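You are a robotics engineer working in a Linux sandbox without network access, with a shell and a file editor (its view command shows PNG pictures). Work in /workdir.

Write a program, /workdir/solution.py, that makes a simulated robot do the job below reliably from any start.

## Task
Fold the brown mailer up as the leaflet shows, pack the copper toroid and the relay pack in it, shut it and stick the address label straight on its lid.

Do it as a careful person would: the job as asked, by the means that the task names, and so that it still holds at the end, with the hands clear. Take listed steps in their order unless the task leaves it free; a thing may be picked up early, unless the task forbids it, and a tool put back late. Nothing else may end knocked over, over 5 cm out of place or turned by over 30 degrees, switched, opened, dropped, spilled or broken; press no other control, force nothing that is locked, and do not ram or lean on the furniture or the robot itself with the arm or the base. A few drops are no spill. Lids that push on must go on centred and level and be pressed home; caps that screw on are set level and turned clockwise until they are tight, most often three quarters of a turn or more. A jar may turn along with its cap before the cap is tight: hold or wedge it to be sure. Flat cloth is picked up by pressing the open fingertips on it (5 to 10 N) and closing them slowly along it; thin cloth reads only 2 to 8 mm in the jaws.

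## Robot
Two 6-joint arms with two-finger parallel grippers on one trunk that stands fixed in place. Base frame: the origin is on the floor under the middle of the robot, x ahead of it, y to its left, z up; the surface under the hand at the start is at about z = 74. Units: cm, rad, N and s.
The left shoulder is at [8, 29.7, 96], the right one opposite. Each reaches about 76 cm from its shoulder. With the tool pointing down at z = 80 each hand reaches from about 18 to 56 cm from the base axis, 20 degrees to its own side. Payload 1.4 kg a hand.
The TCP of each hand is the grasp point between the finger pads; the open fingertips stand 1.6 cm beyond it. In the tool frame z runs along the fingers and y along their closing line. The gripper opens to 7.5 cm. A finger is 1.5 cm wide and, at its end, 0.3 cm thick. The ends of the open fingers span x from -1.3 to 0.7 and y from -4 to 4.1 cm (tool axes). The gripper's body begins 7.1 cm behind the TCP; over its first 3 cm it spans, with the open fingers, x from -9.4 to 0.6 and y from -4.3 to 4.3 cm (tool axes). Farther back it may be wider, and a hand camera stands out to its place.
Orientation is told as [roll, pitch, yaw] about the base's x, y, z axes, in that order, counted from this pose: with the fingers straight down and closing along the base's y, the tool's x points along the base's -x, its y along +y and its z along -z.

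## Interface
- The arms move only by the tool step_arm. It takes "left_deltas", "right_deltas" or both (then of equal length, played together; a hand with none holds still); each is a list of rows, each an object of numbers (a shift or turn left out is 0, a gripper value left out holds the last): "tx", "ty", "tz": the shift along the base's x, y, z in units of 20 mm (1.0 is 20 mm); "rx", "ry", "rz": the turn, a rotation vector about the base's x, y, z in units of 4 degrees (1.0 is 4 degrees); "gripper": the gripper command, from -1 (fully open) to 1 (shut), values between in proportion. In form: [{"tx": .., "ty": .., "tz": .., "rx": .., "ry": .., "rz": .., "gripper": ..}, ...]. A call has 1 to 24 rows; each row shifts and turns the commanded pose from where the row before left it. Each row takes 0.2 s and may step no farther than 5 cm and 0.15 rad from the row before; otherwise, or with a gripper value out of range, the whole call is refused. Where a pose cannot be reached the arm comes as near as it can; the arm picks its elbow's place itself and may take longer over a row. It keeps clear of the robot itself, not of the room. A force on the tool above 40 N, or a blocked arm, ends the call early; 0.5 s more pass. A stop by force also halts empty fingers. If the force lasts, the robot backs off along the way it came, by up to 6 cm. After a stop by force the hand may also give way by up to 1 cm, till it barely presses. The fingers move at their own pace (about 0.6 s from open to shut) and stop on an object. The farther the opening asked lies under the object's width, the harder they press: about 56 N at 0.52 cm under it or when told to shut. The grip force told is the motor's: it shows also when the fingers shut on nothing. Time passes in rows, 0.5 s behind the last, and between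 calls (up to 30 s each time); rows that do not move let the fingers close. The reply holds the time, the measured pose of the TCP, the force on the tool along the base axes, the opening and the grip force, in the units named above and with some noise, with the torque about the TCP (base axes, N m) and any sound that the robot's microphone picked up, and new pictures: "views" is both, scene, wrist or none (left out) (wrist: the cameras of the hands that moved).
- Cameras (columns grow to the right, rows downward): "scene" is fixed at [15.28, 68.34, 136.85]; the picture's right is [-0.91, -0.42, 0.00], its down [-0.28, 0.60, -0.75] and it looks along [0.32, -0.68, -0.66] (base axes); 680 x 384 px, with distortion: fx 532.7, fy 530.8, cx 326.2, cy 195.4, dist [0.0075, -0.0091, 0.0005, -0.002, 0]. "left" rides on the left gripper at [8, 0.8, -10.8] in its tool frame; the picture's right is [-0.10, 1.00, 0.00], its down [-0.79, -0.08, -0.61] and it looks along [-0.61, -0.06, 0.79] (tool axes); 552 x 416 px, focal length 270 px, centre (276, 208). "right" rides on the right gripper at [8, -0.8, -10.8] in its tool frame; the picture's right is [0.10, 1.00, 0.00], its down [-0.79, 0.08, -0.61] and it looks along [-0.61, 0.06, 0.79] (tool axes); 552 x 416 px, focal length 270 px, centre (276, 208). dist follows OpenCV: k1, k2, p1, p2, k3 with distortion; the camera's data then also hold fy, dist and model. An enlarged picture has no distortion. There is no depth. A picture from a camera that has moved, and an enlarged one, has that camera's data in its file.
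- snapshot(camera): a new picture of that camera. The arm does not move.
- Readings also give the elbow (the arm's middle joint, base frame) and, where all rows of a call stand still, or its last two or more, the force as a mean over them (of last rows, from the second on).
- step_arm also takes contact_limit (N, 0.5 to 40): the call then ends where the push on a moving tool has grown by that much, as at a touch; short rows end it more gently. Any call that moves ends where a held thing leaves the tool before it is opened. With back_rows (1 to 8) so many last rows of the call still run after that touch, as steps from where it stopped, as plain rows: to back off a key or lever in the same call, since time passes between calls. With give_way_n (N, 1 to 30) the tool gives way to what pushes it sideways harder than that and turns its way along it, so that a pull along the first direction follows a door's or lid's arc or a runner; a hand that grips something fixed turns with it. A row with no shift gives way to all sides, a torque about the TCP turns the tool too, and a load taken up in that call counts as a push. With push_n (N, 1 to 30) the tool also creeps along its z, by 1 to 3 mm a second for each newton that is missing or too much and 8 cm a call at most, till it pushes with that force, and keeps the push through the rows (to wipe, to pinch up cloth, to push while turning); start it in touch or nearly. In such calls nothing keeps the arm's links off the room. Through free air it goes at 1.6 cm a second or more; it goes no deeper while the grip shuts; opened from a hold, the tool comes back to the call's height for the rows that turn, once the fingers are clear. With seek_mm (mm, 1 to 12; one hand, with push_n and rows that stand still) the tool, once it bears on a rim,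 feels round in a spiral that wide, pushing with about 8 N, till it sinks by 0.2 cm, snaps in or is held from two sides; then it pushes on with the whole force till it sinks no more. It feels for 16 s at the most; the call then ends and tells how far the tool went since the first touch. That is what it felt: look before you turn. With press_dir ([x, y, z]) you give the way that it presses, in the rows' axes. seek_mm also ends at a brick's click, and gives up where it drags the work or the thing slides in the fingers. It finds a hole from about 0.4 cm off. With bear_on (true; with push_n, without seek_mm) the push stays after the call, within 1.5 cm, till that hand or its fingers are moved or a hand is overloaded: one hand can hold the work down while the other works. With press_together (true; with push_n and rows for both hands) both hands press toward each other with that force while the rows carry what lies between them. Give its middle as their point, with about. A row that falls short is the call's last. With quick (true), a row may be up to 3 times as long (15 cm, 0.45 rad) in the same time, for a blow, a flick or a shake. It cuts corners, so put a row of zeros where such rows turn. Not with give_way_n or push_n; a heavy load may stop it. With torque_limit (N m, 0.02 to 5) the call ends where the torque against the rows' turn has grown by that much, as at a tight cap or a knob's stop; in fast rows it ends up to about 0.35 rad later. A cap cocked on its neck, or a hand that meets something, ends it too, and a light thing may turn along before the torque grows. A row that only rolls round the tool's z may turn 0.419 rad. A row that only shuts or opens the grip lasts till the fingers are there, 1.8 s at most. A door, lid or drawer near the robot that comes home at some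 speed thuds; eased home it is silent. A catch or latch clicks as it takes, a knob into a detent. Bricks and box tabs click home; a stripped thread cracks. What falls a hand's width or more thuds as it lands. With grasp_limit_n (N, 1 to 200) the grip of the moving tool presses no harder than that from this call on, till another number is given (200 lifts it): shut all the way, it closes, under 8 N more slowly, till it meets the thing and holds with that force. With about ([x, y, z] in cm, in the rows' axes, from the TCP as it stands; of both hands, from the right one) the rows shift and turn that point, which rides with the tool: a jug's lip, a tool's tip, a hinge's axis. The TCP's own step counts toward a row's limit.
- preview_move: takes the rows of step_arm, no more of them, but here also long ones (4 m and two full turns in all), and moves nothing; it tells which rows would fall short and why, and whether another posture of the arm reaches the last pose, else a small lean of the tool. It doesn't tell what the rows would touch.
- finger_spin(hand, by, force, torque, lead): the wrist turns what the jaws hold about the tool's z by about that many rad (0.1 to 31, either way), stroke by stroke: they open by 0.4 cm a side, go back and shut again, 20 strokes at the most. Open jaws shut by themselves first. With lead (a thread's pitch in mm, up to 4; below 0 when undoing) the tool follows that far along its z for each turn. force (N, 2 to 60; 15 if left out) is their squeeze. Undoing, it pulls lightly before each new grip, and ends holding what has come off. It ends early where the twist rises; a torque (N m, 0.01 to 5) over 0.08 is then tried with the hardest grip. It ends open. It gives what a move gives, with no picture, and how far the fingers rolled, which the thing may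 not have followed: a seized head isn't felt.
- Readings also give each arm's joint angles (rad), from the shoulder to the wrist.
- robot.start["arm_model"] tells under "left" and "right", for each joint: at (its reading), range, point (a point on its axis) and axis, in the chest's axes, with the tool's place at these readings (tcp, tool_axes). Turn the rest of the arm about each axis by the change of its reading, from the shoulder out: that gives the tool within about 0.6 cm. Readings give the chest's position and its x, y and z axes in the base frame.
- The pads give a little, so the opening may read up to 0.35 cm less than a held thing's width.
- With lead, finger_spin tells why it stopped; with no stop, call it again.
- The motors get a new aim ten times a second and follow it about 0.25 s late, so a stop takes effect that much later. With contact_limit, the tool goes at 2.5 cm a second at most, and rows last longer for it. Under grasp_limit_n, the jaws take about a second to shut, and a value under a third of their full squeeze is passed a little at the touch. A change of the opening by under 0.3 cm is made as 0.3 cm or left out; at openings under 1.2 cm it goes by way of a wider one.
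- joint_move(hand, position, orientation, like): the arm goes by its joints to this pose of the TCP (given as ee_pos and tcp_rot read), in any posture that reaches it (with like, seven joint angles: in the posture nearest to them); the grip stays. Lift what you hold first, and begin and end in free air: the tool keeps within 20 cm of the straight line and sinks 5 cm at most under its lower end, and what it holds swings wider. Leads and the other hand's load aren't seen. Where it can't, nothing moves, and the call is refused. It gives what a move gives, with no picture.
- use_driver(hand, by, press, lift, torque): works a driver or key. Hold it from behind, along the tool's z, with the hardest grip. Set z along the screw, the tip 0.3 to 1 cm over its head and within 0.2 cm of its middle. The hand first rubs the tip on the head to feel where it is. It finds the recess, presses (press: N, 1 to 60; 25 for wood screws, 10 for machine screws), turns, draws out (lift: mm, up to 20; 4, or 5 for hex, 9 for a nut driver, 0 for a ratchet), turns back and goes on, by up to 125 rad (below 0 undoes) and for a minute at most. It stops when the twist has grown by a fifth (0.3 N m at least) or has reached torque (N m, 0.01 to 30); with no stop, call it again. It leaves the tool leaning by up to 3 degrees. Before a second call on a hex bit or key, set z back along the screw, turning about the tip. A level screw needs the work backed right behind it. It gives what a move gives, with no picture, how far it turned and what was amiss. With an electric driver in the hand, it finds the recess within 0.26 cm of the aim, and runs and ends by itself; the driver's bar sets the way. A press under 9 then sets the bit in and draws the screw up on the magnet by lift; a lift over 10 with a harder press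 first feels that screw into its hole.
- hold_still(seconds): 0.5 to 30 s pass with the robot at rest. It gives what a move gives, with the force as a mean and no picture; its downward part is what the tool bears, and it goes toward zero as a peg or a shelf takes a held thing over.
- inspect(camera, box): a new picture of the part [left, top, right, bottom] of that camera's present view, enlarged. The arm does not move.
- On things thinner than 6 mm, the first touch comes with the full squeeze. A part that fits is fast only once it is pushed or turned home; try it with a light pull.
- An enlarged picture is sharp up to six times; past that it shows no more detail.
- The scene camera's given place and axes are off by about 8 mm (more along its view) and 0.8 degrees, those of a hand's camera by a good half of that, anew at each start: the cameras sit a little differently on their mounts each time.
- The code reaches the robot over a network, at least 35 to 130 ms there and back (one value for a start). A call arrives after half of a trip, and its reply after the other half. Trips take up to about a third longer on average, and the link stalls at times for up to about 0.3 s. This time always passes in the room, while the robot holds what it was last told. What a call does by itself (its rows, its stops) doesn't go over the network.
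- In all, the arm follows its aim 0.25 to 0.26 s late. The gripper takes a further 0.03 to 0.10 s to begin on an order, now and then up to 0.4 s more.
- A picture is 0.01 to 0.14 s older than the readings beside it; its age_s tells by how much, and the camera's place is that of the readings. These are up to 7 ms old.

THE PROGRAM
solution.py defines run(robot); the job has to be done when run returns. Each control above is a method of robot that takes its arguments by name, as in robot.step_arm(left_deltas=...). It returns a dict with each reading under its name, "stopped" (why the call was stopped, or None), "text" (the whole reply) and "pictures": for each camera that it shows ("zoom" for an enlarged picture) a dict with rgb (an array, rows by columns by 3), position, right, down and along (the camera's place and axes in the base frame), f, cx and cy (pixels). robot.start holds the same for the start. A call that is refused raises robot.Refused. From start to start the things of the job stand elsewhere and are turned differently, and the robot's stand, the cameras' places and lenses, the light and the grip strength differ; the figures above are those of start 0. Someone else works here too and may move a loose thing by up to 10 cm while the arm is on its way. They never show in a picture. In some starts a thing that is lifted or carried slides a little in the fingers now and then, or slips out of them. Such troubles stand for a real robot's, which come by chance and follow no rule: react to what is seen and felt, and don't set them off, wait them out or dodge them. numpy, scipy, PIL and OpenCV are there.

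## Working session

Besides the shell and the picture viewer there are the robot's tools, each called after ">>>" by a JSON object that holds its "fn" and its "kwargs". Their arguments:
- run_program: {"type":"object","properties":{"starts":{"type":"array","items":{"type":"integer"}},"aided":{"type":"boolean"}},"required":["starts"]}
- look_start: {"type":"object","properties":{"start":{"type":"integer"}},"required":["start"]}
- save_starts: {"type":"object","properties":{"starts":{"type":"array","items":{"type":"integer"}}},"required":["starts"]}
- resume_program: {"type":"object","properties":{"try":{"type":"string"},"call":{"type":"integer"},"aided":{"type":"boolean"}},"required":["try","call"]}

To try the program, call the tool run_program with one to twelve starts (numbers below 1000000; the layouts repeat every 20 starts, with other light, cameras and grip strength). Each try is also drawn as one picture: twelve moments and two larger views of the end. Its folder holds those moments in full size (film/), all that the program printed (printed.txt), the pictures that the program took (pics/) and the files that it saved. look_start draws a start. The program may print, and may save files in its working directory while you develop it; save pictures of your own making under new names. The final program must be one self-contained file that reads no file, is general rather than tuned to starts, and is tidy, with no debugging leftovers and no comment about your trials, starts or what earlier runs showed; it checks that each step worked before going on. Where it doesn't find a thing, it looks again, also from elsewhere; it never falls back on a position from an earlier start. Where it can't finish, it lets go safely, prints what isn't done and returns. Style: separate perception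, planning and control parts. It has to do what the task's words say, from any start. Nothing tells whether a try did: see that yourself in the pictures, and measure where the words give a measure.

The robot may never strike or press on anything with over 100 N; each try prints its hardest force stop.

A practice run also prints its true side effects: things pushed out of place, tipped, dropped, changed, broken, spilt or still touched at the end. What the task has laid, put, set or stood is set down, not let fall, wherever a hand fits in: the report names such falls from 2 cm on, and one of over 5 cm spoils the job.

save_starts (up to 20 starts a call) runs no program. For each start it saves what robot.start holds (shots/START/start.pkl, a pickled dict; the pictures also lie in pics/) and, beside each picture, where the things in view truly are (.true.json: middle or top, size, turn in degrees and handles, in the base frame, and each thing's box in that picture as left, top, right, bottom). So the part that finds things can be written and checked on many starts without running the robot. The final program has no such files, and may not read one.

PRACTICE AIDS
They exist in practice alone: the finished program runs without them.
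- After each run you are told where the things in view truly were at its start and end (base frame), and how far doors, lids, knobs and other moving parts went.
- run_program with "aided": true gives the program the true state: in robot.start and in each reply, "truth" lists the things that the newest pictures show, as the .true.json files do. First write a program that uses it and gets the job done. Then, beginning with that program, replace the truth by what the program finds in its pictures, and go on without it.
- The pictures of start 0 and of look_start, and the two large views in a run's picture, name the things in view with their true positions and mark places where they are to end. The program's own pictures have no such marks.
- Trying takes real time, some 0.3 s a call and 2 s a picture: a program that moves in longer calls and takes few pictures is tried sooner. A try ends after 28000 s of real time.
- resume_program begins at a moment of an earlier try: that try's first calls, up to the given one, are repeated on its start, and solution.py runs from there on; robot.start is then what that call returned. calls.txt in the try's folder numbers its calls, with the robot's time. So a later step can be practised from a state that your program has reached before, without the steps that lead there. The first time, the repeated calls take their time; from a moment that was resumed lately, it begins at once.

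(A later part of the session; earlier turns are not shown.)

```bash
cd /workdir && cat exp/dev.py exp/skills.py exp/e54.py exp/e66.py an28.py build.py; cat src/32_routes.py
```

```text
import pickle,time,os
np.set_printoptions(precision=2,suppress=True,linewidth=200)
def down(p,yaw=0,pitch=0,roll=0):
    return pose(p,rot(Z*rad(yaw))@rot(Y*rad(pitch))@rot(X*rad(roll))@TOOL_DOWN)
class Spy:
    """counts calls, keeps the newest truth"""
    def __init__(s,robot,n=0): s.r=robot; s.n=n; s.start=robot.start; s.Refused=robot.Refused; s.truth={}; s.eat(robot.start)
    def eat(s,r):
        s.fresh={t['name'].replace('brown mailer ',''):t for t in (r.get('truth') or [])}; s.truth.update(s.fresh)
    def __getattr__(s,name):
        def f(**k):
            s.n+=1; r=getattr(s.r,name)(**k); s.eat(r)
            if 'left_ee_pos' in r and name!='snapshot':
                open('log.txt','a').write('%d %.1f %s '%(s.n,r['time'],''.join(h[0]+str(len(k[h+'_deltas'])) for h in HANDS if h+'_deltas' in k) or name)+' | '.join('%s w%.2f f%s'%(r[h+'_ee_pos'],r[h+'_grip_width'],r[h+'_wrist_force']) for h in HANDS)+'\n')
            for l in r['text'].split('\n'):
                if name not in('inspect','snapshot') and l.strip() and not l.startswith(('time','left_','right_','chest','truth','picture','stops so far','left joints','right joints')): print('   [%d] %s'%(s.n,l[:260]))
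            return r
        return f
def state_of(rig):
    return dict(n=rig.robot.n,mean=rig.belief.mean,cov=rig.belief.cov,start=rig.first,arms={h:{k:v for k,v in a.__dict__.items() if k not in('belief','kinematics')} for h,a in rig.arms.items()},extra=getattr(rig,'extra',{}))
def checkpoint(rig,name):
    pickle.dump(state_of(rig),open(name+'.pkl','wb')); print('CHECKPOINT',name,'call',rig.robot.n)
def make_rig(robot,path=None):
    if path is None:
        rig=Rig(Spy(robot)); rig.first={k:v for k,v in robot.start.items()}; return rig
    st=pickle.load(open('/workdir/runs/'+path+'.pkl','rb')); spy=Spy(robot,st['n']); spy.start=st['start']
    rig=Rig(spy); rig.first=st['start']; rig.belief.mean=st['mean']; rig.belief.cov=st['cov']; rig.extra=st['extra']
    for h,a in rig.arms.items(): a.__dict__.update(st['arms'][h])
    return rig
def overlay(rig,p,name):
    im=cv2.cvtColor(p.rgb,cv2.COLOR_RGB2BGR).copy(); poses=Model(rig.belief.box,rig.belief.angles).poses
    for t,(_,_,_,c) in zip(poses,PANELS.values()):
        cv2.polylines(im,[(p.project(apply(t,c))*16).astype('i4')],True,(0,255,0),1,cv2.LINE_AA,4)
    cv2.imwrite(name+'.png',im)
def true_box(rig):
    m=rig.robot.truth['brown mailer']; return pose(m['centre'][:2]+[74],rot(Z*rad(m['yaw'])))
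SHOT=[0]
def shot(rig,tag='',at=(0,3,3),r=17,hands=()):
    if 'sc' not in rig.__dict__: rig.sc=rig.wrap_picture(rig.first['pictures']['scene'],'scene')
    c=apply(rig.belief.box,at); u=rig.sc.project(c); w=r*rig.sc.f/np.linalg.norm(c-rig.sc.pose[:3,3]); S=rig.sc.size
    p=rig.picture('scene',[max(0,u[0]-w*1.4),max(0,u[1]-w*.8),min(S[0],u[0]+w*1.4),min(S[1],u[1]+w*.8)])
    SHOT[0]+=1; cv2.imwrite('s%02d_%s.png'%(SHOT[0],tag),p.rgb[...,::-1]); fr=dict(rig.robot.fresh)
    for h in hands:
        q=rig.picture(h); cv2.imwrite('s%02d_%s_%s.png'%(SHOT[0],tag,h),q.rgb[...,::-1]); fr.update(rig.robot.fresh)
    m=fr.get('brown mailer',{}); ab=lambda n:''.join(w[0] for w in n.split()) if n not in('lid',) else n
    print(SHOT[0],tag,m.get('centre'),m.get('yaw'),m.get('tilt'),' '.join('%s=%d'%(ab(n),t['now']) for n,t in sorted(fr.items()) if 'now' in t and abs(t['now'])>.6))
    return p
def terr(rig,h):
    a=rig.arms[h]; return np.r_[a.tool[:3,3]-a.goal[:3,3],deg(rotvec(a.tool[:3,:3]@a.goal[:3,:3].T))]
def calibrate_dev(rig):
    m=rig.robot.truth['brown mailer']; c=np.array(m['centre']); rig.belief.set_flat(c,rad(m['yaw']),.1)
    rig.go(left=down([32,40,96]),right=down([32,-40,96]))
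    for h,s in SIDES.items():
        arm=rig.arms[h]; rig.go(**{h:down([36,-s*30,92])})
        p=rig.picture(h,[166,135,386,235]); mt=find_fingertips(p,arm.nominal_mount); print(h,'mount shift',(mt@inv(arm.nominal_mount))[:3,3]); arm.mount=mt
        for d,yaw,pitch,roll in [([5,-10,14],0,0,0),([3,-4,10],50,-25,0),([0,0,10],-20,-25,20),([0,-4,9],30,0,-25),([3,-9,8],80,-10,0),([3,0,8],0,-20,0)]:
            rig.go(**{h:down(c+[d[0],s*d[1],d[2]],s*yaw,pitch,s*roll)},rest=2); rig.belief.hand_moved(h)
            e=terr(rig,h); p=rig.picture(h); t0=arm.tool; n=fit_mailer(rig.belief,[p]); print(h,n,'track',e,'innov',arm.tool[:3,3]-t0[:3,3],deg(gap(arm.tool,t0)[1]).round(2))
        overlay(rig,p,'cal_'+h); rig.go(**{h:down([32,-s*35,94])})
    p=rig.picture('scene'); print('scene',fit_mailer(rig.belief,[p],(10,6,4,3,3))); overlay(rig,p,'cal_scene'); print(rig.belief.mean[rig.belief.part['box']])

def tp(rig,p,yaw=0,pitch=0,roll=0,at=(0,0,TIP),M=None):
    """tool pose with its point `at` on box-frame point p; yaw 0 = camera toward the front wall; pitch<0: points toward -x_tool side; """
    M=rig.belief.box if M is None else M
    R=M[:3,:3]@rot(Z*rad(90))@down(0,yaw,pitch,roll)[:3,:3]
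    return pose(apply(M,p)-R@np.array(at,float),R)
def tipin(rig,h,at=(0,0,TIP),M=None):
    return apply(inv(rig.belief.box if M is None else M)@rig.arms[h].tool,at)

def peek(rig,at=(0,0,2),r=12):
    """true angles only"""
    if 'sc' not in rig.__dict__: rig.sc=rig.wrap_picture(rig.first['pictures']['scene'],'scene')
    c=apply(rig.belief.box,at); u=rig.sc.project(c); w=r*rig.sc.f/np.linalg.norm(c-rig.sc.pose[:3,3]); S=rig.sc.size
    rig.robot.inspect(camera='scene',box=[int(v) for v in (max(0,u[0]-w*1.4),max(0,u[1]-w*.8),min(S[0],u[0]+w*1.4),min(S[1],u[1]+w*.8))])
    return {n:t['now'] for n,t in rig.robot.fresh.items() if 'now' in t}
AL=lambda n:n.replace(' wall top',' top').replace(' lid wing',' wing').replace(' wall','').replace(' flap','')
AB=lambda n:''.join(w[0] for w in n.replace('wing','g').split()) if ' ' in n else n
class Dev(Bench):
    cheat=True
    def look(s,*hands,tag='look'):
        rig=s.rig; pics=[]; fr={}
        for h in hands:
            rig.belief.hand_moved(h); pics.append(rig.picture(h)); fr.update(rig.robot.fresh)
        SHOT[0]+=1
        pickle.dump(dict(pics=[{k:v for k,v in p.__dict__.items() if k not in('smooth','warmth')} for p in pics],mean=rig.belief.mean,cov=rig.belief.cov,truth=fr),open('k%02d_%s.pkl'%(SHOT[0],tag),'wb'))
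        T={AL(n):t['now'] for n,t in fr.items() if 'now' in t}
        if s.cheat:
            m=fr.get('brown mailer'); i=rig.belief.part['box']; b=rig.belief.mean[i]
            if m and (np.linalg.norm(b[:2]-m['centre'][:2])>.6 or abs(wrap(b[5]-rad(m['yaw'])))>rad(3)):
                print('   CHEAT box',b[:2],deg(b[5]).round(1)); rig.belief.mean[i[[0,1,5]]]=[*m['centre'][:2],rad(m['yaw'])]
            for n,v in T.items():
                if n in HINGES and abs(v-deg(rig.belief.angles[n]))>1: rig.belief.expect(n,v,1)
        n=fit_mailer(rig.belief,pics,(20,12,8,5,3,3))
        for p in pics: overlay(rig,p,'s%02d_%s_%s'%(SHOT[0],tag,p.source))
        m=fr.get('brown mailer',{}); b=rig.belief.mean[rig.belief.part['box']]; A=rig.belief.angles
        print(SHOT[0],tag,'n',n,'box %.2f %.2f %.1f'%(b[0],b[1],deg(b[5])),'true',m.get('centre'),m.get('yaw'),m.get('tilt'),' '.join('%s=%d/%d'%(AB(n),v,deg(A.get(n,9))) for n,v in sorted(T.items()) if abs(v)>.6 or abs(A.get(n,9))>.02),'t',rig.reply['time'])
        return n
    def truth(s,tag='',at=(0,3,3),r=17,hands=()):
        rig=s.rig; shot(rig,tag,at,r,hands); T={AL(n):t['now'] for n,t in rig.robot.fresh.items() if 'now' in t}
        for n,v in T.items():
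            if n in HINGES and abs(v-deg(rig.belief.angles[n]))>1: rig.belief.expect(n,v,1)
        return T
    def note(s,tag,plan,frame):
        if not hasattr(plan,'edge'):
            a=s.arms[plan.hand]; B=inv(s.belief.box)
            print('     lag',(apply(B@a.goal,[0,0,TIP])-apply(B@a.tool,[0,0,TIP])),'tip',apply(B@a.tool,[0,0,TIP]),'w',a.opening,s.rig.reply[plan.hand+'_finger_force'],'clicks',s.rig.clicks)
            return s.truth(tag)
        T={AL(n):v for n,v in peek(s.rig,plan.edge.hinge,7).items()}
        print('  ',tag,plan.edge.name,plan.hand,'true',T.get(plan.edge.name),'w',s.arms[plan.hand].opening,'roll',deg(getattr(plan,'roll',0)).round(),'up',-plan.axes[:,2], 'hold',None if getattr(plan,'hold',None) is None else apply(plan.hold.tool,[0,0,TIP]))
def moved(b,x,y,yaw): b.drag(pose((x,y,74),rot(Z*rad(yaw))))
def raise_(b,name):
    for _ in range(5):
        if b.belief.angles[name]>rad(16): return
        b.pinch(b.choose(pinches(name),name))
def zoom(rig,src,c,r,name):
    p=rig.wrap_picture(rig.first['pictures'][src],src) if src=='scene' else None
    if p is None:
        p=rig.wrap_picture(rig.first['pictures'][src],src); p.pose=rig.arms[src].tool@rig.arms[src].mount
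    u=p.project(np.array(c,float)); w=r*p.f/np.linalg.norm(c-p.pose[:3,3]); S=p.size; a=S[1]/S[0]
    u=np.clip(u,[w,w*a],S-[w,w*a])
    q=rig.picture(src,[max(0,u[0]-w),max(0,u[1]-w*a),min(S[0],u[0]+w),min(S[1],u[1]+w*a)]); SHOT[0]+=1
    im=q.rgb[...,::-1]
    if src!='scene' and q.pose[2,1]>0: im=cv2.rotate(im,cv2.ROTATE_180)
    cv2.imwrite('z%02d_%s.png'%(SHOT[0],name),im); return q
def observer(rig,hand,target,direction,dist):
    mount=rig.arms[hand].mount; ray=unit(mount[:3,:3]@vec(0,-0.35,1)); d=unit(direction); opts=[]
    for a in range(0,360,10):
        base=aimed(d,rot(d*rad(a))@np.cross(d,Z)); own=aimed(-ray,X)
        R=base@own.T; opts.append(placed(R,target+d*dist,mount[:3,3]))
    lee=rig.room.leeway(hand,rig.room.postures(hand,opts,7.5),apply(rig.belief.box,mailer_points(rig.belief.angles)))
    print('observer leeway',lee.max()); return opts[int(np.argmax(lee))]
def dump(rig,pics,name,truth=None):
    pickle.dump(dict(pics=[{k:v for k,v in p.__dict__.items() if k not in('smooth','warmth')} for p in pics],mean=rig.belief.mean,cov=rig.belief.cov,truth=truth or rig.robot.truth),open(name+'.pkl','wb'))
def run(robot):
    rig=make_rig(robot,'058_start14/front'); b=Dev(rig); A=lambda:rig.belief.angles
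    b.carry(pose((37.5,0,74),rot(Z*rad(-90))))
    push=b.choose(back_wall_pushes(A(),7,85),'back'); pinch=b.choose([p for p in pinches('back') if p.hand!=push.hand],'back')
    print(b.get_under_lid(pinch,push)); b.take_hold(pinch.hand,push.hold); b.sweep(push); b.come_back(push,0); b.truth('one')
    b.push(b.choose(back_wall_pushes(A(),deg(A()['back']),132),'back'),0); b.truth('two')
    b.push(b.choose(wall_creases(A()),'back'),20); b.truth('three'); checkpoint(rig,'back')
    for n in ('right back ear','right front ear','left back ear','left front ear'):
        b.push(b.choose(ear_pushes(n,A()),n),2); b.truth(n.replace(' ','_'))
    plan=b.choose(back_wall_pushes(A(),deg(A()['back']),97),'back'); plan.returns[0].angles['back']=84
    b.push(plan,10); b.release(*HANDS); b.look(*HANDS); b.truth('upright'); checkpoint(rig,'upright')
    for side in ('right','left'):
        b.roll(side); b.look(*HANDS); b.truth(side); checkpoint(rig,side+'_rolled')
def run(robot):
    rig=make_rig(robot); rig.belief.set_flat(vec(35,0),rad(-90),10); pics=[rig.wrap_picture(robot.start['pictures']['scene'],'scene')]
    def pic(src,box=None):
        p=rig.picture(src,box); p.arms={h:(a.reading,a.opening) for h,a in rig.arms.items()}; return p
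    for x,y,z,yaw,pitch in ((25,27,101,-20,0),(25,27,101,22,0),(38,24,99,-5,-28)):
        rig.travel(dict.fromkeys(HANDS,0),**{h:down([x,-s*y,z],-s*yaw,pitch) for h,s in SIDES.items()})
        pics+=[pic(h) for h in HANDS]
    pics.append(pic('scene'))
    dump(rig,pics,'survey')
exec(open('an25.py').read())
def survey(path):
    pics,B,T=pics_of(path)
    for p in pics:
        if p.source!='scene': p.opening=p.arms[p.source][1]
    t=time.time(); F=find_blank(pics); m=T['brown mailer']
    if F is None: print('NO BLANK'); return
    B.put(F,2.5,10); ns=[]
    for p in [q for q in pics if q.source=='scene']+[q for q in pics if q.source!='scene']:
        if p.source!='scene': B.hand_moved(p.source)
        ns.append(fit_mailer(B,[p],(40,28,18,12,8,5,3,3)))
    for p in pics: B.place_camera(p)
    e=lambda F,n,mod=360:'%s %s'%(n[:6],None if F is None else np.r_[F[:2,3]-T[n]['centre'][:2],(deg(yaw_of(F))-T[n]['yaw']+mod/2)%mod-mod/2])
    hands=[p for p in pics if p.source!='scene']
    tb=Table(hands,B.box); L=find_label(hands,tb.edge)
    ok=lambda p:tb.edge<p[0]<80 and abs(p[1])<50
    print(path[-18:-11],e(F,'brown mailer'),e(B.box,'brown mailer'),ns,e(TOROID.find(pics,ok),'copper toroid',1e-9),e(RELAY.find(pics,ok),'relay pack',180),e(L,'address label'),'edge',tb.edge,'%.0fs'%(time.time()-t))
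    if L is not None: print('      ',[(e(f,'address label')[7:],round(q,2)) for p in hands if p.source=='right' for f,q in [fit_label(p,L)]])
    return pics,B,T,tb,L
if __name__=='__main__':
    ims=[]
    for path in sorted(glob.glob('runs/118_*/survey.pkl')):
        pics,B,T,tb,L=survey(path)
        v=np.stack([from_above(pics[-1],pics[-1].rgb[...,k]) for k in range(3)],-1); v[...,1]=np.where(tb.bare,255,v[...,1]*.7)
        ims.append(cv2.resize(v[::-1,::-1,::-1].astype('u1'),None,fx=1.5,fy=1.5))
    ims+=[ims[0]*0]*(-len(ims)%4)
    cv2.imwrite('v/a.jpg',np.vstack([np.hstack(ims[i:i+4]) for i in range(0,len(ims),4)]))
import sys,glob
parts=[open(f).read() for f in sorted(glob.glob('src/*.py'))]
parts+=[open(f).read() for f in sys.argv[1:]]
open('solution.py','w').write('\n\n'.join(p.strip('\n')+'\n' for p in parts))
compile(open('solution.py').read(),'solution.py','exec')
def rest_pose(hand, height=94.0):
    """A place for a hand that has nothing to do."""
    side = -SIDES[hand]
    return pose((36, 30 * side, height), aimed(Z - 0.2 * X, -X + 0.3 * side * Y))


def sweep(room, start, end, stride, turn):
    """Tool poses of both hands on the way between two sets of joint angles, in steps of a given size."""
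    poses = lambda share: {hand: room.kinematics[hand].chain(start[hand] + share * (end[hand] - start[hand]))[0]
                           for hand in HANDS}
    coarse = [poses(share) for share in np.linspace(0, 1, 5)]
    steps = np.array([gap(a[hand], b[hand]) for a, b in zip(coarse, coarse[1:]) for hand in HANDS]) / [stride, turn]
    count = max(1, math.ceil(4 * steps.max()))
    return [poses((i + 1) / count) for i in range(count)]


def lifted(room, hand, tool, height):
    """Joint angles with the fingertips at least so high, as nearly over the given pose as the arm can."""
    rise = max(0.0, height - apply(tool, [0, 0, TIP])[2])
    inward = unit((room.kinematics[hand].points[0] - tool[:3, 3]) * [1, 1, 0])
    tilts = [turn_about(tool[:3, 3], np.cross(Z, inward) * rad(tilt)) @ tool for tilt in (0, 10, 20, 30, 40)]
    postures = room.postures(hand, [raised(option, rise) for option in tilts])
    return postures.q[np.argmax(postures.margin > rad(4))]


def plan_route(room, now, targets, widths, card):
    """Joint angles for both hands from their present poses to the targets, clear of everything."""
    goals = {**now, **targets}
    start, end = ({hand: room.postures(hand, tools[hand]).q for hand in HANDS} for tools in (now, goals))
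    rests = {hand: room.postures(hand, rest_pose(hand)).q for hand in HANDS}
    top = max([card[:, 2].max()] + [TABLE_Z + 2]) + 2.5

    def candidates():
        yield [start, end]
        for height in (top, top + 4, top + 9):
            up, over = ({hand: lifted(room, hand, tools[hand], height) if hand in targets else start[hand]
                         for hand in HANDS} for tools in (now, goals))
            yield [start, up, end]
            yield [start, over, end]
            yield [start, up, over, end]
            for hand in targets if len(targets) == 2 else ():
                yield [start, up, {**up, hand: over[hand]}, over, end]
            yield [start, up, {**up, **{hand: rests[hand] for hand in targets}}, over, end]

    def leeways(tools):
        postures = {hand: room.postures(hand, [stage[hand] for stage in tools], widths[hand]) for hand in HANDS}
        apart = clearance(postures["left"].centres, postures["right"].centres, postures["left"].radii)
        return np.array([room.leeway(hand, postures[hand], card) for hand in targets] + [apart - 0.5])

    needed = np.minimum(leeways([now, goals]).min(1) - 0.15, 1.5)
    best = (-np.inf, None)
    for route in candidates():
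        tools = [stage for a, b in zip(route, route[1:]) for stage in sweep(room, a, b, 2.0, 0.15)]
        spare = (leeways(tools).min(1) - needed).min()
        if spare >= 0:
            return route
        best = max(best, (spare, route), key=lambda pair: pair[0])
    if best[0] < -1.0:
        raise Trouble("no clear way for the hands")
    return best[1]


def standing_card(frame, states, without=()):
    """Points of the panels that stand clear of the table, for each of these sets of hinge angles."""
    points = np.vstack([mailer_points(angles, [name for name in PANEL_NAMES if name not in without]) for angles in states])
    return apply(frame, points[points[:, 2] > 0.6])


def choose_hold(room, hand, frame, holds, stroke, states):
    """The first of these holds that leaves room for the other hand's stroke and for the panels it moves, or None."""
    tools, touched = np.array([hold.tool for hold in holds]), holds[0].touched
    level = [{**state, "tilt": 0.0} for state in states]
    postures = room.postures(hand, frame @ np.stack([tools, [hold.approach for hold in holds]], 1), holds[0].width)
    fit = room.leeway(hand, postures, standing_card(frame, [level[0], level[-1]], touched)).min(1) > 0.6
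    fit &= room.leeway(hand, room.postures(hand, frame @ tools), standing_card(frame, level, touched)) > 0.6
    fit &= room.leeway(hand, room.postures(hand, frame @ tilted(max(state.get("tilt", 0) for state in states)) @ tools)) > 0.6
    worker = room.commanded(OTHER[hand], [step.within(frame) for step in stroke])
    for index in np.flatnonzero(fit):
        if clearance(postures.centres[index, :, None], worker.centres, worker.radii).min() > ARM_GAP:
            pushing = room.commanded(hand, [Step(holds[index].tool, force=holds[index].force).within(frame)])
            if room.body_leeway(hand, pushing).min() > 0.4 and clearance(pushing.centres, worker.centres, worker.radii).min() > ARM_GAP:
                return holds[index]
    return None
```

```bash
cd /workdir && cat src/21_survey.py; cat src/30_reach.py
```

```text
# ---------------------------------------------------------------- perception: the table and what is on it

CELL = 0.5
TABLE_GRID = np.stack(np.meshgrid(np.arange(6, 86, CELL), np.arange(-62, 62, CELL), [TABLE_Z], indexing="ij"), -1)[:, :, 0]


def from_above(picture, image, height=0.0):
    """An image of the picture's size, laid out on the table's grid at a height above it; 0 where out of view."""
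    points = TABLE_GRID + height * Z
    return sample(image.astype(np.float32), picture.project(points)) * (apply(inv(picture.pose), points)[..., 2] > 1)


def best_match(evidence, inside, around):
    """The level pose that puts one set of points on high evidence and another on low, and the difference (up to 2)."""
    half = int(np.linalg.norm(around[:, :2], axis=1).max() / CELL) + 2
    best = (-np.inf, None)
    for yaw in rad(np.arange(0, 360, 4)):
        kernel = np.zeros((2 * half + 1,) * 2, np.float32)
        for points, weight in ((inside, 1), (around, -1)):
            cells = np.rint(points[:, :2] @ rot(Z * yaw)[:2, :2].T / CELL).astype(int) + half
            np.add.at(kernel, tuple(cells.T), weight / len(points))
        scores = cv2.filter2D(evidence.astype(np.float32), -1, kernel, borderType=cv2.BORDER_CONSTANT)
        if scores.max() > best[0]:
            best = (scores.max(), level(*TABLE_GRID[np.unravel_index(scores.argmax(), scores.shape)][:2], yaw))
    return best[1], best[0]


BLANK = mailer_points({})


def beside(points, near, far):
    """Points of a grid whose distance from the given ones lies in a range."""
    low, high = points.min(0) - far, points.max(0) + far
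    grid = np.stack(np.meshgrid(np.arange(low[0], high[0], CELL), np.arange(low[1], high[1], CELL), [0.0]), -1).reshape(-1, 3)
    distance = cKDTree(points[:, :2]).query(grid[:, :2])[0]
    return grid[(distance > near) & (distance < far)]


def find_blank(pictures):
    """The flat blank's rough pose, or None."""
    votes = [from_above(picture, picture.colours.card * 1.0 - picture.colours.pale) for picture in pictures]
    frame, score = best_match(np.sum(votes, 0) / (np.abs(votes).sum(0) + 0.5), BLANK, beside(BLANK, 1, 4))
    return frame if score > 0.7 else None


class Item:
    """A thing to be packed: its name, its half sizes, the points of its hull and the name of its colour."""

    def __init__(self, name, half, outline, colour):
        self.name, self.half, self.colour = name, vec(*half), colour
        self.hull = np.array([(x, y, z) for x, y in outline for z in (0, 2 * half[2])])
        self.round = half[0] == half[1]

    def block(self, frame):
        return Block(frame @ pose(self.half * Z), self.half)

    def sightings(self, picture, floor=TABLE_Z):
        """For each patch of the item's colour and size: the misfit in cm, and the pose on a level floor."""
        mask = getattr(picture.colours, self.colour).astype(np.uint8)
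        scale = picture.f / np.linalg.norm(picture.on_level(picture.centre, floor) - picture.pose[:3, 3])
        count, labels = cv2.connectedComponents(cv2.dilate(mask, disc(min(0.35 * scale, 12))))
        directions = np.array([heading(angle)[:2] for angle in rad(np.arange(0, 360, 15))]).T
        found = []
        for index in np.flatnonzero(np.bincount((labels * mask).ravel(), minlength=count)[1:] > 25) + 1:
            pixels = np.argwhere((labels == index) & (mask > 0))[:, ::-1]
            middle = picture.on_level(pixels.mean(0), floor + self.half[2])
            depth = apply(inv(picture.pose), middle)[2]
            if not 5 < depth < 130 or not 0.5 < np.ptp(pixels, axis=0).max() * depth / picture.f / (2 * self.half[0]) < 2.2:
                continue
            extent = (pixels @ directions).max(0)
            misses = lambda state: ((picture.project(apply(level(*state, floor), self.hull)) @ directions).max(0)
                                    - extent) * depth / picture.f
            fit = min((least_squares(misses, [*middle[:2], yaw], loss="soft_l1", f_scale=0.15)
                       for yaw in rad([0] if self.round else [0, 60, 120])), key=lambda fit: fit.cost)
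            found.append((np.sqrt(np.mean(fit.fun ** 2)), level(*fit.x[:2], 0 if self.round else fit.x[2], floor)))
        return [(misfit, frame) for misfit, frame in found if misfit < 0.55]

    def find(self, pictures, likely):
        """The item's pose on which most of these pictures agree, among the likely places, or None."""
        seen = [(misfit, frame) for picture in pictures for misfit, frame in self.sightings(picture) if likely(frame[:3, 3])]
        support = lambda frame: sum(1 - misfit for misfit, other in seen if gap(frame, other)[0] < 3)
        return max(seen, key=lambda pair: support(pair[1]) - 3 * pair[0])[1] if seen else None


TOROID = Item("copper toroid", (2.3, 2.3, 0.85), [2.25 * heading(a)[:2] for a in rad(np.arange(0, 360, 15))], "copper")
RELAY = Item("relay pack", (3.3, 2.1, 0.85), [(x, y) for x in (-3.3, 3.3) for y in (-2.1, 2.1)], "purple")

# The label's frame: x along its long side, y from its free edge into the feeder.
LABEL_HALF, LABEL_HEIGHT = vec(4, 2.6, 0), 7.6


def patch(x_range, y_range):
    return np.array([(x, y, 0.0) for x in np.arange(*x_range, CELL / 2) for y in np.arange(*y_range, CELL / 2)])


def feeder_block(label):
    return Block(label @ pose((0, 5.7, -3.8)), (6, 5.9, 3.75))


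def white_paper(picture, distance):
    """How bright the picture is, with fine print wiped out, for paper at this distance."""
    return cv2.morphologyEx(picture.smooth[..., 2], cv2.MORPH_CLOSE, disc(max(1, 0.3 * picture.f / distance)))


def find_label(pictures, edge):
    """The label's rough pose on its dark feeder beyond the table's near edge, or None."""
    sums = np.zeros((2, *TABLE_GRID.shape[:2]))
    for picture in pictures:
        colours = picture.colours
        white = cv2.morphologyEx(colours.pale.astype(np.uint8), cv2.MORPH_CLOSE, disc(2))
        clear = ~own_gripper(picture)
        sums += [from_above(picture, image * clear, LABEL_HEIGHT) for image in (white * 1.0 - (colours.dark & (white == 0)), 1)]
    top = np.vstack([patch((-5.5, 5.5), (3.2, 9)), patch((-5.7, -4.5), (0.3, 3.2)), patch((4.5, 5.7), (0.3, 3.2))])
    evidence = sums[0] / (sums[1] + 0.3) * (TABLE_GRID[..., 0] > edge + 3)
    frame, score = best_match(evidence, patch((-3.6, 3.6), (-2.2, 2.2)), top)
    return raised(frame, LABEL_HEIGHT) if score > 0.9 else None


def own_gripper(picture):
    """Mask of what a hand's own fingers and body hide from its camera."""
    mask = np.zeros(picture.rgb.shape[:2], np.uint8)
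    if picture.source != "scene":
        tool = picture.pose @ inv(picture.mount)
        finger = np.array([(x, y + picture.opening / 2, TIP + 0.4 - back) for back in (0, 3, 7.5)
                           for low, high, thickness in [finger_section(back)] for x in (low - 0.3, high) for y in (-0.3, thickness + 0.4)])
        body = np.array([(x, y, -6.3) for x in (-9.8, 0.9) for y in (-5.2, 5.2)] + [(-9.8, y, -10) for y in (-5.2, 5.2)])
        for part in (finger, finger * [1, -1, 1], body):
            corners = np.clip(picture.project(apply(tool, part)), -3000, 3000).astype(np.int32)
            cv2.fillConvexPoly(mask, cv2.convexHull(corners), 1)
    return mask > 0


def fit_label(picture, frame, visible=None):
    """Shifts and turns the label's pose within its plane until its edges lie on steps from white to a darker ground;
    returns the pose and the share of its outline that does."""
    image = np.log(white_paper(picture, np.linalg.norm(frame[:3, 3] - picture.pose[:3, 3])))
    image[own_gripper(picture) if visible is None else ~visible] = np.nan
    sides = [(sign * out * LABEL_HALF + share * along * LABEL_HALF, sign * out) for out, along in ((X, Y), (Y, X))
             for sign in (-1, 1) for share in np.linspace(-0.9, 0.9, int(5 * LABEL_HALF @ along))]
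    points, outward = map(np.array, zip(*sides))

    def steps(state, apart):
        moved = frame @ level(*state, 0)
        inner, outer = (sample(image, picture.project(apply(moved, points + way * apart * outward))[None], np.nan)[0] for way in (-1, 1))
        return np.clip(np.nan_to_num(inner - outer), -0.5, 0.5)

    def score(state, apart):
        return sum(steps(state, apart * share).mean() for share in (0.35, 0.7, 1))

    state = np.zeros(3)
    for apart in (1.6, 0.8, 0.4, 0.2, 0.1):
        moves = [np.array(move) * [1, 1, 0.25] * apart / 3 for move in itertools.product((0, -1, 1), repeat=3)]
        for _ in range(8):
            move = max(moves, key=lambda move: score(state + move, apart))
            state = state + move
            if not move.any():
                break
    return frame @ level(*state, 0), np.mean(steps(state, 0.25) > 0.2)


class Table:
    """The table's near edge, and as an obstacle whatever stands on its far half: all that was not seen to be bare."""

    FAR_HALF, STEEPNESS = 48, rad(68)

    def __init__(self, pictures, blank):
        self.bare = np.zeros(TABLE_GRID.shape[:2], bool)
        away = cKDTree(apply(blank, BLANK)).query(TABLE_GRID, distance_upper_bound=5)[0]
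        for picture in pictures:
            colours = picture.colours
            shade = cv2.GaussianBlur(np.log(colours.light), (0, 0), 0.8)
            busy = cv2.morphologyEx(shade, cv2.MORPH_GRADIENT, disc(2)) > 0.075
            plain = cv2.morphologyEx(np.uint8(from_above(picture, colours.pale & ~busy) > 0.99), cv2.MORPH_OPEN, disc(3))
            labels = cv2.connectedComponents(plain, connectivity=4)[1]
            self.bare |= np.isin(labels, np.setdiff1d(labels[away < 3], 0))
        nearest = np.where(self.bare & (away > 1), TABLE_GRID[..., 0], np.inf).min(0)[np.abs(TABLE_GRID[0, :, 1]) < 40]
        self.edge = np.percentile(nearest[np.isfinite(nearest)], 40)
        self.clear((away < 2) | (TABLE_GRID[..., 0] < self.FAR_HALF) | (np.abs(TABLE_GRID[..., 1]) > 50))

    def clear(self, cells):
        """Counts these cells as bare."""
        self.bare |= cells
        labels = cv2.connectedComponents(np.uint8(self.bare), connectivity=4)[1]
        taken = cv2.morphologyEx(np.uint8(labels != labels[0, 0]), cv2.MORPH_OPEN, disc(3))
        outside, inside = (cv2.distanceTransform(mask, cv2.DIST_L2, 5) for mask in (1 - taken, taken))
        self.away = np.minimum(outside - inside, 200) * CELL

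    def shows_bare(self, points):
        """Whether the bare table would be seen at these points of its plane."""
        return (points[..., 0] > self.edge + 1.5) & (np.abs(points[..., 1]) < 48) & (self.distance(points) > 1)

    def distance(self, points):
        cells = np.clip(np.rint((points[..., :2] - TABLE_GRID[0, 0, :2]) / CELL).astype(int), 0, np.array(self.away.shape) - 1)
        return (self.away[cells[..., 0], cells[..., 1]] * math.sin(self.STEEPNESS)
                + (points[..., 2] - TABLE_Z) * math.cos(self.STEEPNESS))
# ---------------------------------------------------------------- planning: what the arms can reach

WRIST = vec(-4.4, 0, -16.62)  # where the last two joints' axes meet, in the tool frame


def _between(a, b, count):
    return [np.asarray(a) + (np.asarray(b) - np.asarray(a)) * share for share in np.linspace(0, 1, count)]


def finger_section(back):
    """A finger's extent along the tool's x, and its thickness, so far behind its tip."""
    return -0.55 - 0.87 * back, 0.6, np.interp(back, [0, 2.6, 7], [0.28, 0.65, 2.1])


def _finger_balls():
    balls = []
    for back in (0.3, 1.1, 2.1, 3.3, 4.7, 6.2, 7.7):
        low, high, thickness = finger_section(back)
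        radius = max(thickness / 2, 0.3)
        balls += [(x, thickness / 2, TIP - back, radius)
                  for x in np.linspace(low + radius, high - radius, 2 + int((high - low) / 2.2))]
    balls.append((-8.6, 1.1, -6.3, 1.15))
    return np.vstack([np.array(balls) * [1, side, 1, 1] for side in (-1, 1)])


# Balls that cover a hand with shut fingers (x, y, z in the tool frame, and radius); the fingers' come first.
FINGER_BALLS = len(_finger_balls())
HAND_BALLS = np.vstack(
    [_finger_balls()] + [(x, y, -8.2, 1.0) for x in (-8.6, -5.9, -3.2, -0.4) for y in (-3.5, -1.2, 1.2, 3.5)]
    + [(-4.4, 0, -12.5, 3.3), (*WRIST, 4.0)] + _between((1.5, 0, -11.7, 0.9), (8.7, 0, -11.7, 1.7), 4))
JAW_SIDES = np.sign(HAND_BALLS[:, 1]) * (np.arange(len(HAND_BALLS)) < FINGER_BALLS)


class Postures:
    """Closed-form joint angles of one arm for an array of tool poses, and balls that cover the arm."""

    UPPER, FORE, FORE_SKEW, LINK = 26.4, 25.22, rad(13.76), 7.39

    def __init__(self, kinematics, tools, widths=0.0):
        side = -SIDES[kinematics.hand]
        column, shoulder_z = kinematics.points[0], kinematics.points[1, 2]
        axes, origin = tools[..., :3, :3], tools[..., :3, 3]
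        wrist = origin + axes @ WRIST
        away = (wrist - column) * [1, 1, 0]
        distance = np.linalg.norm(away, axis=-1)
        out = away / distance[..., None]
        across = np.cross(Z, out)
        dot = lambda a, b: np.sum(a * b, -1)
        in_plane = lambda angle: out * np.sin(angle)[..., None] + Z * np.cos(angle)[..., None]
        along = axes[..., 2]
        dip = (np.arctan2(dot(along, out), along[..., 2]) + rad(80)) % rad(360) - rad(80)
        link, knuckle = in_plane(dip), in_plane(dip + rad(90))
        r, z = distance - self.LINK * np.sin(dip) - 2.0, wrist[..., 2] - self.LINK * np.cos(dip) - shoulder_z
        bend = np.arccos(np.clip((r ** 2 + z ** 2 - self.UPPER ** 2 - self.FORE ** 2) / (2 * self.UPPER * self.FORE), -1, 1))
        lift = np.arctan2(r, z) - np.arctan2(self.FORE * np.sin(bend), self.UPPER + self.FORE * np.cos(bend))
        elbow = bend + self.FORE_SKEW
        spin = np.arctan2(-side * dot(axes[..., 0], np.cross(along, knuckle)), dot(axes[..., 0], knuckle))
        self.q = np.stack([-side * np.arctan2(out[..., 1], out[..., 0]), lift, elbow, dip - lift - elbow,
                           np.arccos(np.clip(-side * dot(along, across), -1, 1)), spin], -1)
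        low, high = kinematics.limits.T
        self.margin = np.minimum(np.minimum(self.q - low, high - self.q).min(-1), bend - rad(33))

        fourth, fore = wrist - self.LINK * link, in_plane(lift + bend)
        arm = (_between(fourth - 24 * fore, fourth - 5 * fore, 6) + [fourth - 1.1 * across, fourth + 1.1 * across]
               + _between(fourth + 2 * link - 5.2 * knuckle, wrist - 6.2 * knuckle, 3))
        own = HAND_BALLS[:, :3] + (np.asarray(widths)[..., None] / 2 * JAW_SIDES)[..., None] * Y
        hand = origin[..., None, :] + own @ np.swapaxes(axes, -1, -2)
        self.centres = np.concatenate([hand, np.stack(arm, -2)], -2)
        self.radii = np.r_[HAND_BALLS[:, 3], [3.0] * 6, [4.3] * 2, [3.7] * 3]


def clearance(a, b, radii):
    """Least distance between two sets of balls; leading axes broadcast."""
    apart = np.linalg.norm(a[..., :, None, :] - b[..., None, :, :], axis=-1)
    return (apart - radii[:, None] - radii[None, :]).min((-1, -2))


TIP_CORNERS = np.array([(x, y, TIP) for x in (-0.55, 0.6) for y in (-0.28, 0.28)])
ARM_GAP = 1.5


def tip_corner(axes, direction):
    """The corner of the shut fingertips that lies farthest along a direction."""
    return TIP_CORNERS[np.argmax(TIP_CORNERS @ axes.T @ direction)]


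class Block:
    """An obstacle: a box with a pose and half sizes."""

    def __init__(self, place, half):
        self.place, self.half = place, np.asarray(half, float)

    def distance(self, points):
        beyond = np.abs(apply(inv(self.place), points)) - self.half
        return np.linalg.norm(np.maximum(beyond, 0), axis=-1) + np.minimum(beyond.max(-1), 0)


class Room:
    """What the arms have to keep clear of."""

    BEAM = Block(pose((0, 0, 81)), (16.6, 43, 5.3))

    def __init__(self, kinematics, belief):
        self.kinematics, self.belief, self.things = kinematics, belief, {}

    def without(self, *names):
        room = Room(self.kinematics, self.belief)
        room.things = {name: thing for name, thing in self.things.items() if name not in names}
        return room

    def postures(self, hand, tools, widths=0.0):
        return Postures(self.kinematics[hand], np.asarray(tools), widths)

    def commanded(self, hand, steps):
        """The postures that the motors are sent to for these steps: off by the arm's errors, and farther in a push."""
        arm, tools = self.kinematics[hand], []
        for step, q in zip(steps, self.postures(hand, [step.target for step in steps]).q):
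            tool = step.target if step.force is None else arm.chain(q + arm.lead(q, step.force, step.at))[0]
            tools.append(twisted(tool, -self.belief.arm_error(hand, error_basis(arm, q, 0))))
        return self.postures(hand, tools, [step.width or 0 for step in steps])

    def body_leeway(self, hand, postures):
        """For each posture, how far (cm) it stays from the robot's body and from the joints' limits."""
        centres, radii, own = postures.centres, postures.radii, slice(len(HAND_BALLS))
        column = np.linalg.norm((centres[..., own, :] - self.kinematics[hand].points[0])[..., :2], axis=-1)
        return np.minimum.reduce([(self.BEAM.distance(centres) - radii).min(-1), (column - radii[own] - 8).min(-1),
                                  deg(postures.margin) / 5])

    def leeway(self, hand, postures, card=None):
        """The same, with the table, the things on it and these points of card counted in."""
        centres, radii, body = postures.centres, postures.radii, slice(FINGER_BALLS, None)
        gaps = [self.body_leeway(hand, postures), (centres[..., body, 2] - radii[body] - TABLE_Z).min(-1)]
        gaps += [(block.distance(centres) - radii).min(-1) for block in self.things.values()]
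        if card is not None and len(card):
            gaps.append((cKDTree(card).query(centres, distance_upper_bound=9)[0] - radii).min(-1))
        return np.minimum.reduce(gaps)

    def allows(self, hand, stroke, card):
        """Whether a hand can go through these steps."""
        postures = self.postures(hand, [step.target for step in stroke], [step.width or 0 for step in stroke])
        return self.leeway(hand, postures, card).min() > 0.4 and self.body_leeway(hand, self.commanded(hand, stroke)).min() > 0.4
```

```bash
cd /workdir && cat src/35_strokes.py; cat exp/e56.py exp/e59.py exp/e61.py exp/e63.py exp/e64.py; cat an25.py an0.py
```

```text
# ---------------------------------------------------------------- planning: strokes, in the mailer's frame

OPEN = 7.5
CREASE_MOMENT = 0.7  # N cm, for each cm of crease
PRESS = 20.0  # N: with which a hand holds the blank down
FACE_SLOPE = rad(8)  # of the fingers' outer faces


class Step:
    """One row's aim for one hand: the tool's pose, the opening, and a force to push with at a point of the tool."""

    def __init__(self, target, width=None, force=None, at=(0, 0, TIP)):
        self.target, self.width, self.force, self.at = target, width, force, at

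    def within(self, frame):
        return Step(frame @ self.target, self.width, None if self.force is None else frame[:3, :3] @ self.force, self.at)


def raised(tool, height):
    return pose(height * Z) @ tool


class Edge:
    """A spot on the outer edge of a panel that lies on the table, and the arc on which it rises."""

    def __init__(self, name, spot):
        _, point, self.axis, _ = PANELS[name]
        self.name, self.out = name, np.cross(Z, self.axis)
        self.moment = CREASE_MOMENT * np.ptp(PANELS[name][3] @ self.axis)
        self.length = (vec(*spot, 0) - point) @ self.out
        self.hinge = vec(*spot, CARD / 2) - self.length * self.out

    def direction(self, angle):
        return self.out * math.cos(angle) + Z * math.sin(angle)


class Pinch:
    """Raises a flat panel with one hand: one open finger stands on its parent, the other is shut on its edge,
    and the hand rolls over the standing finger."""

    PRESS = 23.0

    def __init__(self, edge, hand, side, slant, roll):
        self.edge, self.hand, self.roll = edge, hand, rad(roll)
        upright = aimed(Z + side * math.tan(rad(slant)), side)
        outer, self.middle = np.sign(upright[:, 1] @ edge.out) * Y, vec(0.45 * np.sign(slant), 0, TIP)
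        self.catching, self.standing = self.middle + 3.73 * outer, self.middle - 3.8 * outer
        self.axes = rot(-edge.axis * (CARD + 0.03) / OPEN) @ upright
        self.stroke = [Step(raised(self.start(0), 2.5))] + self.rolling(self.start(0), np.linspace(0, self.roll, 3), self.PRESS)

    def start(self, angle, tilt=0.0):
        """The tool's pose with both fingertips down, for a panel that stands at this angle."""
        spot = self.edge.hinge * [1, 1, 0] + self.edge.out * (self.edge.length * math.cos(angle) + 0.3)
        level = placed(self.axes, spot, self.catching)
        return turn_about(apply(level, self.middle), self.edge.axis * tilt) @ level

    def rolling(self, start, rolls, press):
        return [Step(turn_about(apply(start, self.standing), self.edge.axis * roll) @ start, 0, -Z * press, self.standing)
                for roll in rolls]

    def fits(self, room, frame, card):
        return room.allows(self.hand, [step.within(frame) for step in self.stroke], card)


class Press:
    """Holds the mailer down with the shut fingertips."""

    def __init__(self, axes, point, force=PRESS, width=0.0, touched=()):
        lowest = tip_corner(axes, -Z) * [1, abs(axes[2, 1]) > 0.05, 1]
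        self.tool, self.force, self.width, self.touched = placed(axes, point, lowest), -Z * force, width, touched
        self.approach = raised(self.tool, 2)

    def taking(self):
        return [Step(raised(self.tool, 1))] + touch_down(self.tool, -self.force[2])

    def loosening(self):
        return []

    def leaving(self):
        return [Step(self.tool, force=-Z * press) for press in (5, 0)] + [Step(raised(self.tool, z)) for z in (0.5, 1.5, 3)]


def presses(hand, points, frame, height=CARD, force=PRESS, touched=()):
    """Ways for one hand to press on one of these points, the more upright ones first."""
    side = frame[:3, :3].T @ Y * -SIDES[hand]
    near = frame[:3, :3].T @ -X
    leans = [(15, 15), (25, 0), (25, 25), (5, 30), (25, -15), (38, 0), (35, 25), (15, 40), (38, -20), (48, 0), (45, 30),
             (54, 0), (54, 25)]
    axes = [aimed(Z + side * math.tan(rad(out)) + near * math.tan(rad(back)),
                  near * math.cos(rad(turn)) + side * math.sin(rad(turn))) for out, back in leans for turn in (45, 0, 90)]
    return [Press(a, vec(*point, height), force, 0.0, touched) for point in points for a in axes]


class Grip:
    """Holds the mailer by the faces of a panel."""

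    width = 5.0

    def __init__(self, tool, touched, first, force=5, reach_in=5.0):
        """`first` is the pose in which the panel is taken."""
        self.tool, self.touched, self.first, self.force, self.reach_in = tool, touched, first, -Z * force, reach_in
        self.approach = self.first @ pose(-reach_in * Z)

    def taking(self):
        return ([Step(blend(self.approach, self.first, share)) for share in (0.2, 0.5, 0.76, 1, 1)]
                + [Step(self.first, 0)] * 4 + self.setting())

    def setting(self):
        return [Step(blend(self.first, self.tool, share), force=self.force) for share in np.linspace(0.2, 1, 5)]

    def loosening(self):
        return [Step(self.tool, 0, self.force * 0.3)] + [Step(self.tool, self.width)] * 2

    def leaving(self):
        return [Step(self.tool @ pose(-Z * self.reach_in * k)) for k in (0.2, 0.6, 1)]


class FrontGrip(Grip):
    """Holds the mailer by its front wall, and sets that wall upright."""

    def __init__(self, hand, angles, along, slant, height=2.8, width=5.0):
        side, self.width = SIDES[hand] * X, width
        flat = placed(aimed(-Y + side * math.tan(rad(slant)), side), vec(0, -HALF_WIDTH - height, CARD / 2) + along * side, (0, 0, TIP))
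        upright, first = (panel_poses({"front": wall})["front"] @ flat for wall in (rad(89), angles["front"]))
        super().__init__(upright, ("front",), first, 9)

    def lifting(self, tilts):
        """Steps that tilt the mailer about its back edge by so many degrees."""
        return [Step(tilted(rad(tilt)) @ self.tool) for tilt in tilts]


def front_grips(hand, angles):
    return [FrontGrip(hand, angles, along, slant) for slant in (28, 38) for along in (4.4, 3.2)]


class Fold:
    """Folds a raised panel right over with the flat of the shut fingers while the other hand holds the blank."""

    DEPTH = 1.4

    def __init__(self, edge, hand, side, slant, lean, anchors):
        """The fingers slant to one side, and lean outward, by so many degrees."""
        self.edge, self.hand, self.anchors, self.hold = edge, hand, anchors, None
        self.axes = aimed(Z + edge.out * math.tan(rad(lean)) + side * math.tan(rad(slant)), side)
        self.face = rad(90 - lean) + FACE_SLOPE
        self.corner = tip_corner(self.axes, -edge.out - Z)
        self.stroke = [Step(self.tool(a, self.DEPTH, beyond)) for a, beyond in zip(rad([25, 65, 110, 178]), (1, 0, 0, 0))]

    def tool(self, angle, depth=0.0, beyond=0.0):
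        """The tool's pose with the panel's edge lying on the finger, `depth` above its tip."""
        edge = self.edge
        tip = (edge.hinge + edge.length * edge.direction(angle) - depth * edge.direction(max(angle, self.face))
               - CARD / 2 * edge.direction(angle + math.pi / 2))
        return placed(self.axes, tip + beyond * edge.out, self.corner)

    def fits(self, room, frame, card):
        """Whether both hands have room with the mailer in this frame; chooses the holding hand's pose."""
        if not room.allows(self.hand, [step.within(frame) for step in self.stroke], card):
            return False
        holder, name = OTHER[self.hand], self.edge.name
        swept = [{name: angle} for angle in rad([45, 70, 90, 110, 135, 160])]
        self.hold = choose_hold(room, holder, frame, presses(holder, self.anchors, frame), self.stroke, swept)
        return self.hold is not None


class Carry:
    """Slides the mailer by a grip on its front wall."""

    def __init__(self, hand, grip, start, goal):
        self.hand, self.grip, self.start, self.goal = hand, grip, start, goal

    def fits(self, room, angles):
        for share in (0, 0.5, 1):
            frame = blend(self.start, self.goal, share)
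            stroke = [Step(frame @ tool, self.grip.width) for tool in (self.grip.approach, self.grip.first)]
            if not room.allows(self.hand, stroke, standing_card(frame, [angles], self.grip.touched)):
                return False
        return True


def pinches(name):
    """The ways to raise a flat panel, the preferred ones first."""
    if name in ("tuck", "front"):
        return [Pinch(Edge(name, (3.5 * s, 24.02 if name == "tuck" else -10.2)), hand, s * X, slant, roll)
                for roll in (33, 26) for slant in (0, 8, 15) for hand, s in SIDES.items()]
    if name == "back":
        return [Pinch(Edge(name, (9.9 * s, 9.87)), hand, s * X, slant, roll)
                for roll in (33, 26) for slant in (0, 8, 15) for hand, s in SIDES.items()]


def folds(name):
    """The ways to fold a raised panel over, the preferred ones first."""
    if name == "tuck":
        return [Fold(Edge(name, (3.2 * s, 24.02)), hand, s * X, slant, lean, [(-4 * s, 12.8), (-5.5 * s, 12.8)])
                for lean in (0, -8, -18) for slant in (12, 22, 30) for hand, s in SIDES.items()]
    if name == "front":
        return [Fold(Edge(name, (5.5 * s, -10.2)), hand, s * X, slant, lean, [(-2 * s, 2.6), (-4 * s, 2.6)])
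                for lean in (0, -10) for slant in (12, 22, 30) for hand, s in SIDES.items()]
    hand = name.split()[0]
    s = SIDES[hand]
    return [Fold(Edge(name, (12.44 * s, 15.2)), hand, -Y, slant, 5, [(-2 * s, 12), (-5 * s, 11.5)]) for slant in (12, 22, 32)]


def touch_down(tool, press, at=(0, 0, TIP)):
    """Steps that bring the fingertips down on a spot and press."""
    return [Step(raised(tool, z)) for z in (0.5, 0.15)] + [Step(tool, force=-Z * press * k, at=at) for k in (0.3, 0.65, 1, 1)]
def run(robot):
    rig=make_rig(robot,'090_start14/back'); b=Dev(rig); A=lambda:rig.belief.angles
    b.let_go('left')
    for side in ('right','left'):
        b.push(b.choose(back_ear_pushes(side,A()),side+' back ear'),2); b.truth(side+'_back_ear')
    for side in ('left','right'):
        b.swing(b.choose(front_ear_swings(side,A()),side+' front ear'),2); b.truth(side+'_front_ear')
    b.release(*HANDS); checkpoint(rig,'ears')
    plan=b.choose(back_wall_pushes(A(),deg(A()['back']),97),'back'); plan.returns[0].angles['back']=84
    b.push(plan,10); b.release(*HANDS); b.look(*HANDS); b.truth('upright'); checkpoint(rig,'upright')
    for side in ('right','left'):
        b.roll(side); b.look(*HANDS); b.truth(side); checkpoint(rig,side+'_rolled')
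    for side in ('right','left'):
        b.swing(b.choose(wing_swings(side,A()),side+' wing'),25); b.look(*HANDS); b.truth(side); checkpoint(rig,side+'_wing')
def run(robot):
    rig=make_rig(robot,'096_start14/left_wing'); b=Dev(rig); A=lambda:rig.belief.angles
    b.swing(b.choose(tuck_swings(A()),'tuck'),25); b.look(*HANDS); b.truth('tuck'); checkpoint(rig,'tuck')
    b.push(b.choose(tuck_leads(A()),'tuck')); b.truth('led'); checkpoint(rig,'led')
def run(robot):
    rig=make_rig(robot,'098_start14/tuck'); b=Dev(rig); A=lambda:rig.belief.angles
    b.shut(); b.truth('shut'); checkpoint(rig,'shut')
def run(robot):
    rig=make_rig(robot,'112_start14/gripped'); b=Dev(rig)
    c=vec(57.9,-29,81.6); F=pose(c,rot(Z*rad(-109)))
    at=lambda v,z=0,p=25,u=0,yaw=0:F@placed(rot(Z*rad(yaw))@aimed(vec(0,-math.cos(rad(p)),math.sin(rad(p))),X),vec(u,v,z),(0,0,TIP))
    def rep(tag):
        tip=b.tip('right',np.eye(4))
        zoom(rig,'left',tip,7,tag); t=rig.robot.fresh.get('address label'); f=rig.robot.fresh.get('label feeder',{})
        print(tag,b.tip('right',F),rig.arms['right'].opening,rig.reply['right_wrist_force'],rig.reply['right_moment'],t and (t['centre'],t['yaw'],t['tilt'],t['foot_top_z']),f.get('centre'),f.get('yaw'))
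        return np.linalg.norm(np.array(t['centre'])[:2]-c[:2])>.6
    for u in (.6,1.2,1.8,2.4,3.2,4):
        rig.go(speed=.4,right=at(-1.7,0.2,25,u),rest=2)
        if rep('u%.1f'%u): break
    else:
      for y in (0,5,10,15,20,25):
        rig.go(speed=.5,right=at(-1.7,0.2,25,0,y),rest=2)
        if rep('y%d'%y): break
    rig.go(speed=.5,right=at(-3,3,25,2),rest=2); rep('away')
    rig.go(speed=1,right=at(-7,5,25,2),rest=2); rep('away')
    checkpoint(rig,'peeled')
def run(robot):
    rig=make_rig(robot,'115_start14/laid'); b=Dev(rig)
    B=rig.belief.box; F=B@pose((1.5,0,5.75))
    at=lambda v,z=0,p=28,u=-.5,yaw=3:F@placed(rot(Z*rad(yaw))@aimed(vec(0,-math.cos(rad(p)),math.sin(rad(p))),X),vec(u,v,z),(0,0,TIP))
    def rep(tag,cam='left'):
        zoom(rig,cam,F[:3,3],7,tag); t=rig.robot.fresh.get('address label'); f=rig.robot.fresh.get('lid',{})
        print(tag,b.tip('right',F),rig.arms['right'].opening,rig.reply['right_wrist_force'],t and (t['centre'],t['yaw'],t['tilt'],t['foot_top_z']),f.get('centre'),f.get('now'))
    rig.go(speed=.3,right=at(-1.6,.2))
    hold=choose_hold(rig.room,'left',B,lid_presses('left',B,(-0.8,1.3),14),[Step(inv(B)@at(-1.7,0),1),Step(inv(B)@at(-5,2),1)],[rig.belief.angles])
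    print(hold.tool)
    rig.travel({'left':0},left=B@hold.approach); rig.settle('left'); b.play(B,left=hold.taking()); b.holding['left']=(B,hold); rep('held')
    rig.play({'right':[Step(at(-1.6,.3),.5),Step(at(-1.5,.5),1)]+[Step(at(-1.5,.6),1)]*3}); rep('open')
    for v in (-2.2,-3,-4,-5.5):
        rig.go(speed=.3,right=at(v,.6+(-1.7-v)*.3),rest=1); rep('back')
    checkpoint(rig,'left')
    rig.go(right=at(-7,5)); b.release('left'); rig.travel(left=observer(rig,'left',F[:3,3],vec(.1,1,.4),28)); rep('free')
exec(open('an0.py').read())
def pics_of(path):
    D=pickle.load(open(path,'rb')); out=[]
    for d in D['pics']:
        p=Picture.__new__(Picture); p.__dict__.update(d); p.smooth=cv2.GaussianBlur(p.rgb.astype(np.float32),(0,0),0.7)+4; p.warmth=1-p.smooth[...,2]/p.smooth[...,0]; out.append(p)
    B=Belief(); B.mean,B.cov=D['mean'].copy(),D['cov'].copy()
    return out,B,D['truth']
import pickle,glob,time,sys
for f in sorted(glob.glob('src/*.py')): exec(open(f).read())
np.set_printoptions(precision=1,suppress=True,linewidth=200)
st=pickle.load(open('shots/14/start.pkl','rb')); room=Room({h:Kinematics(st,h) for h in HANDS},Belief())
```

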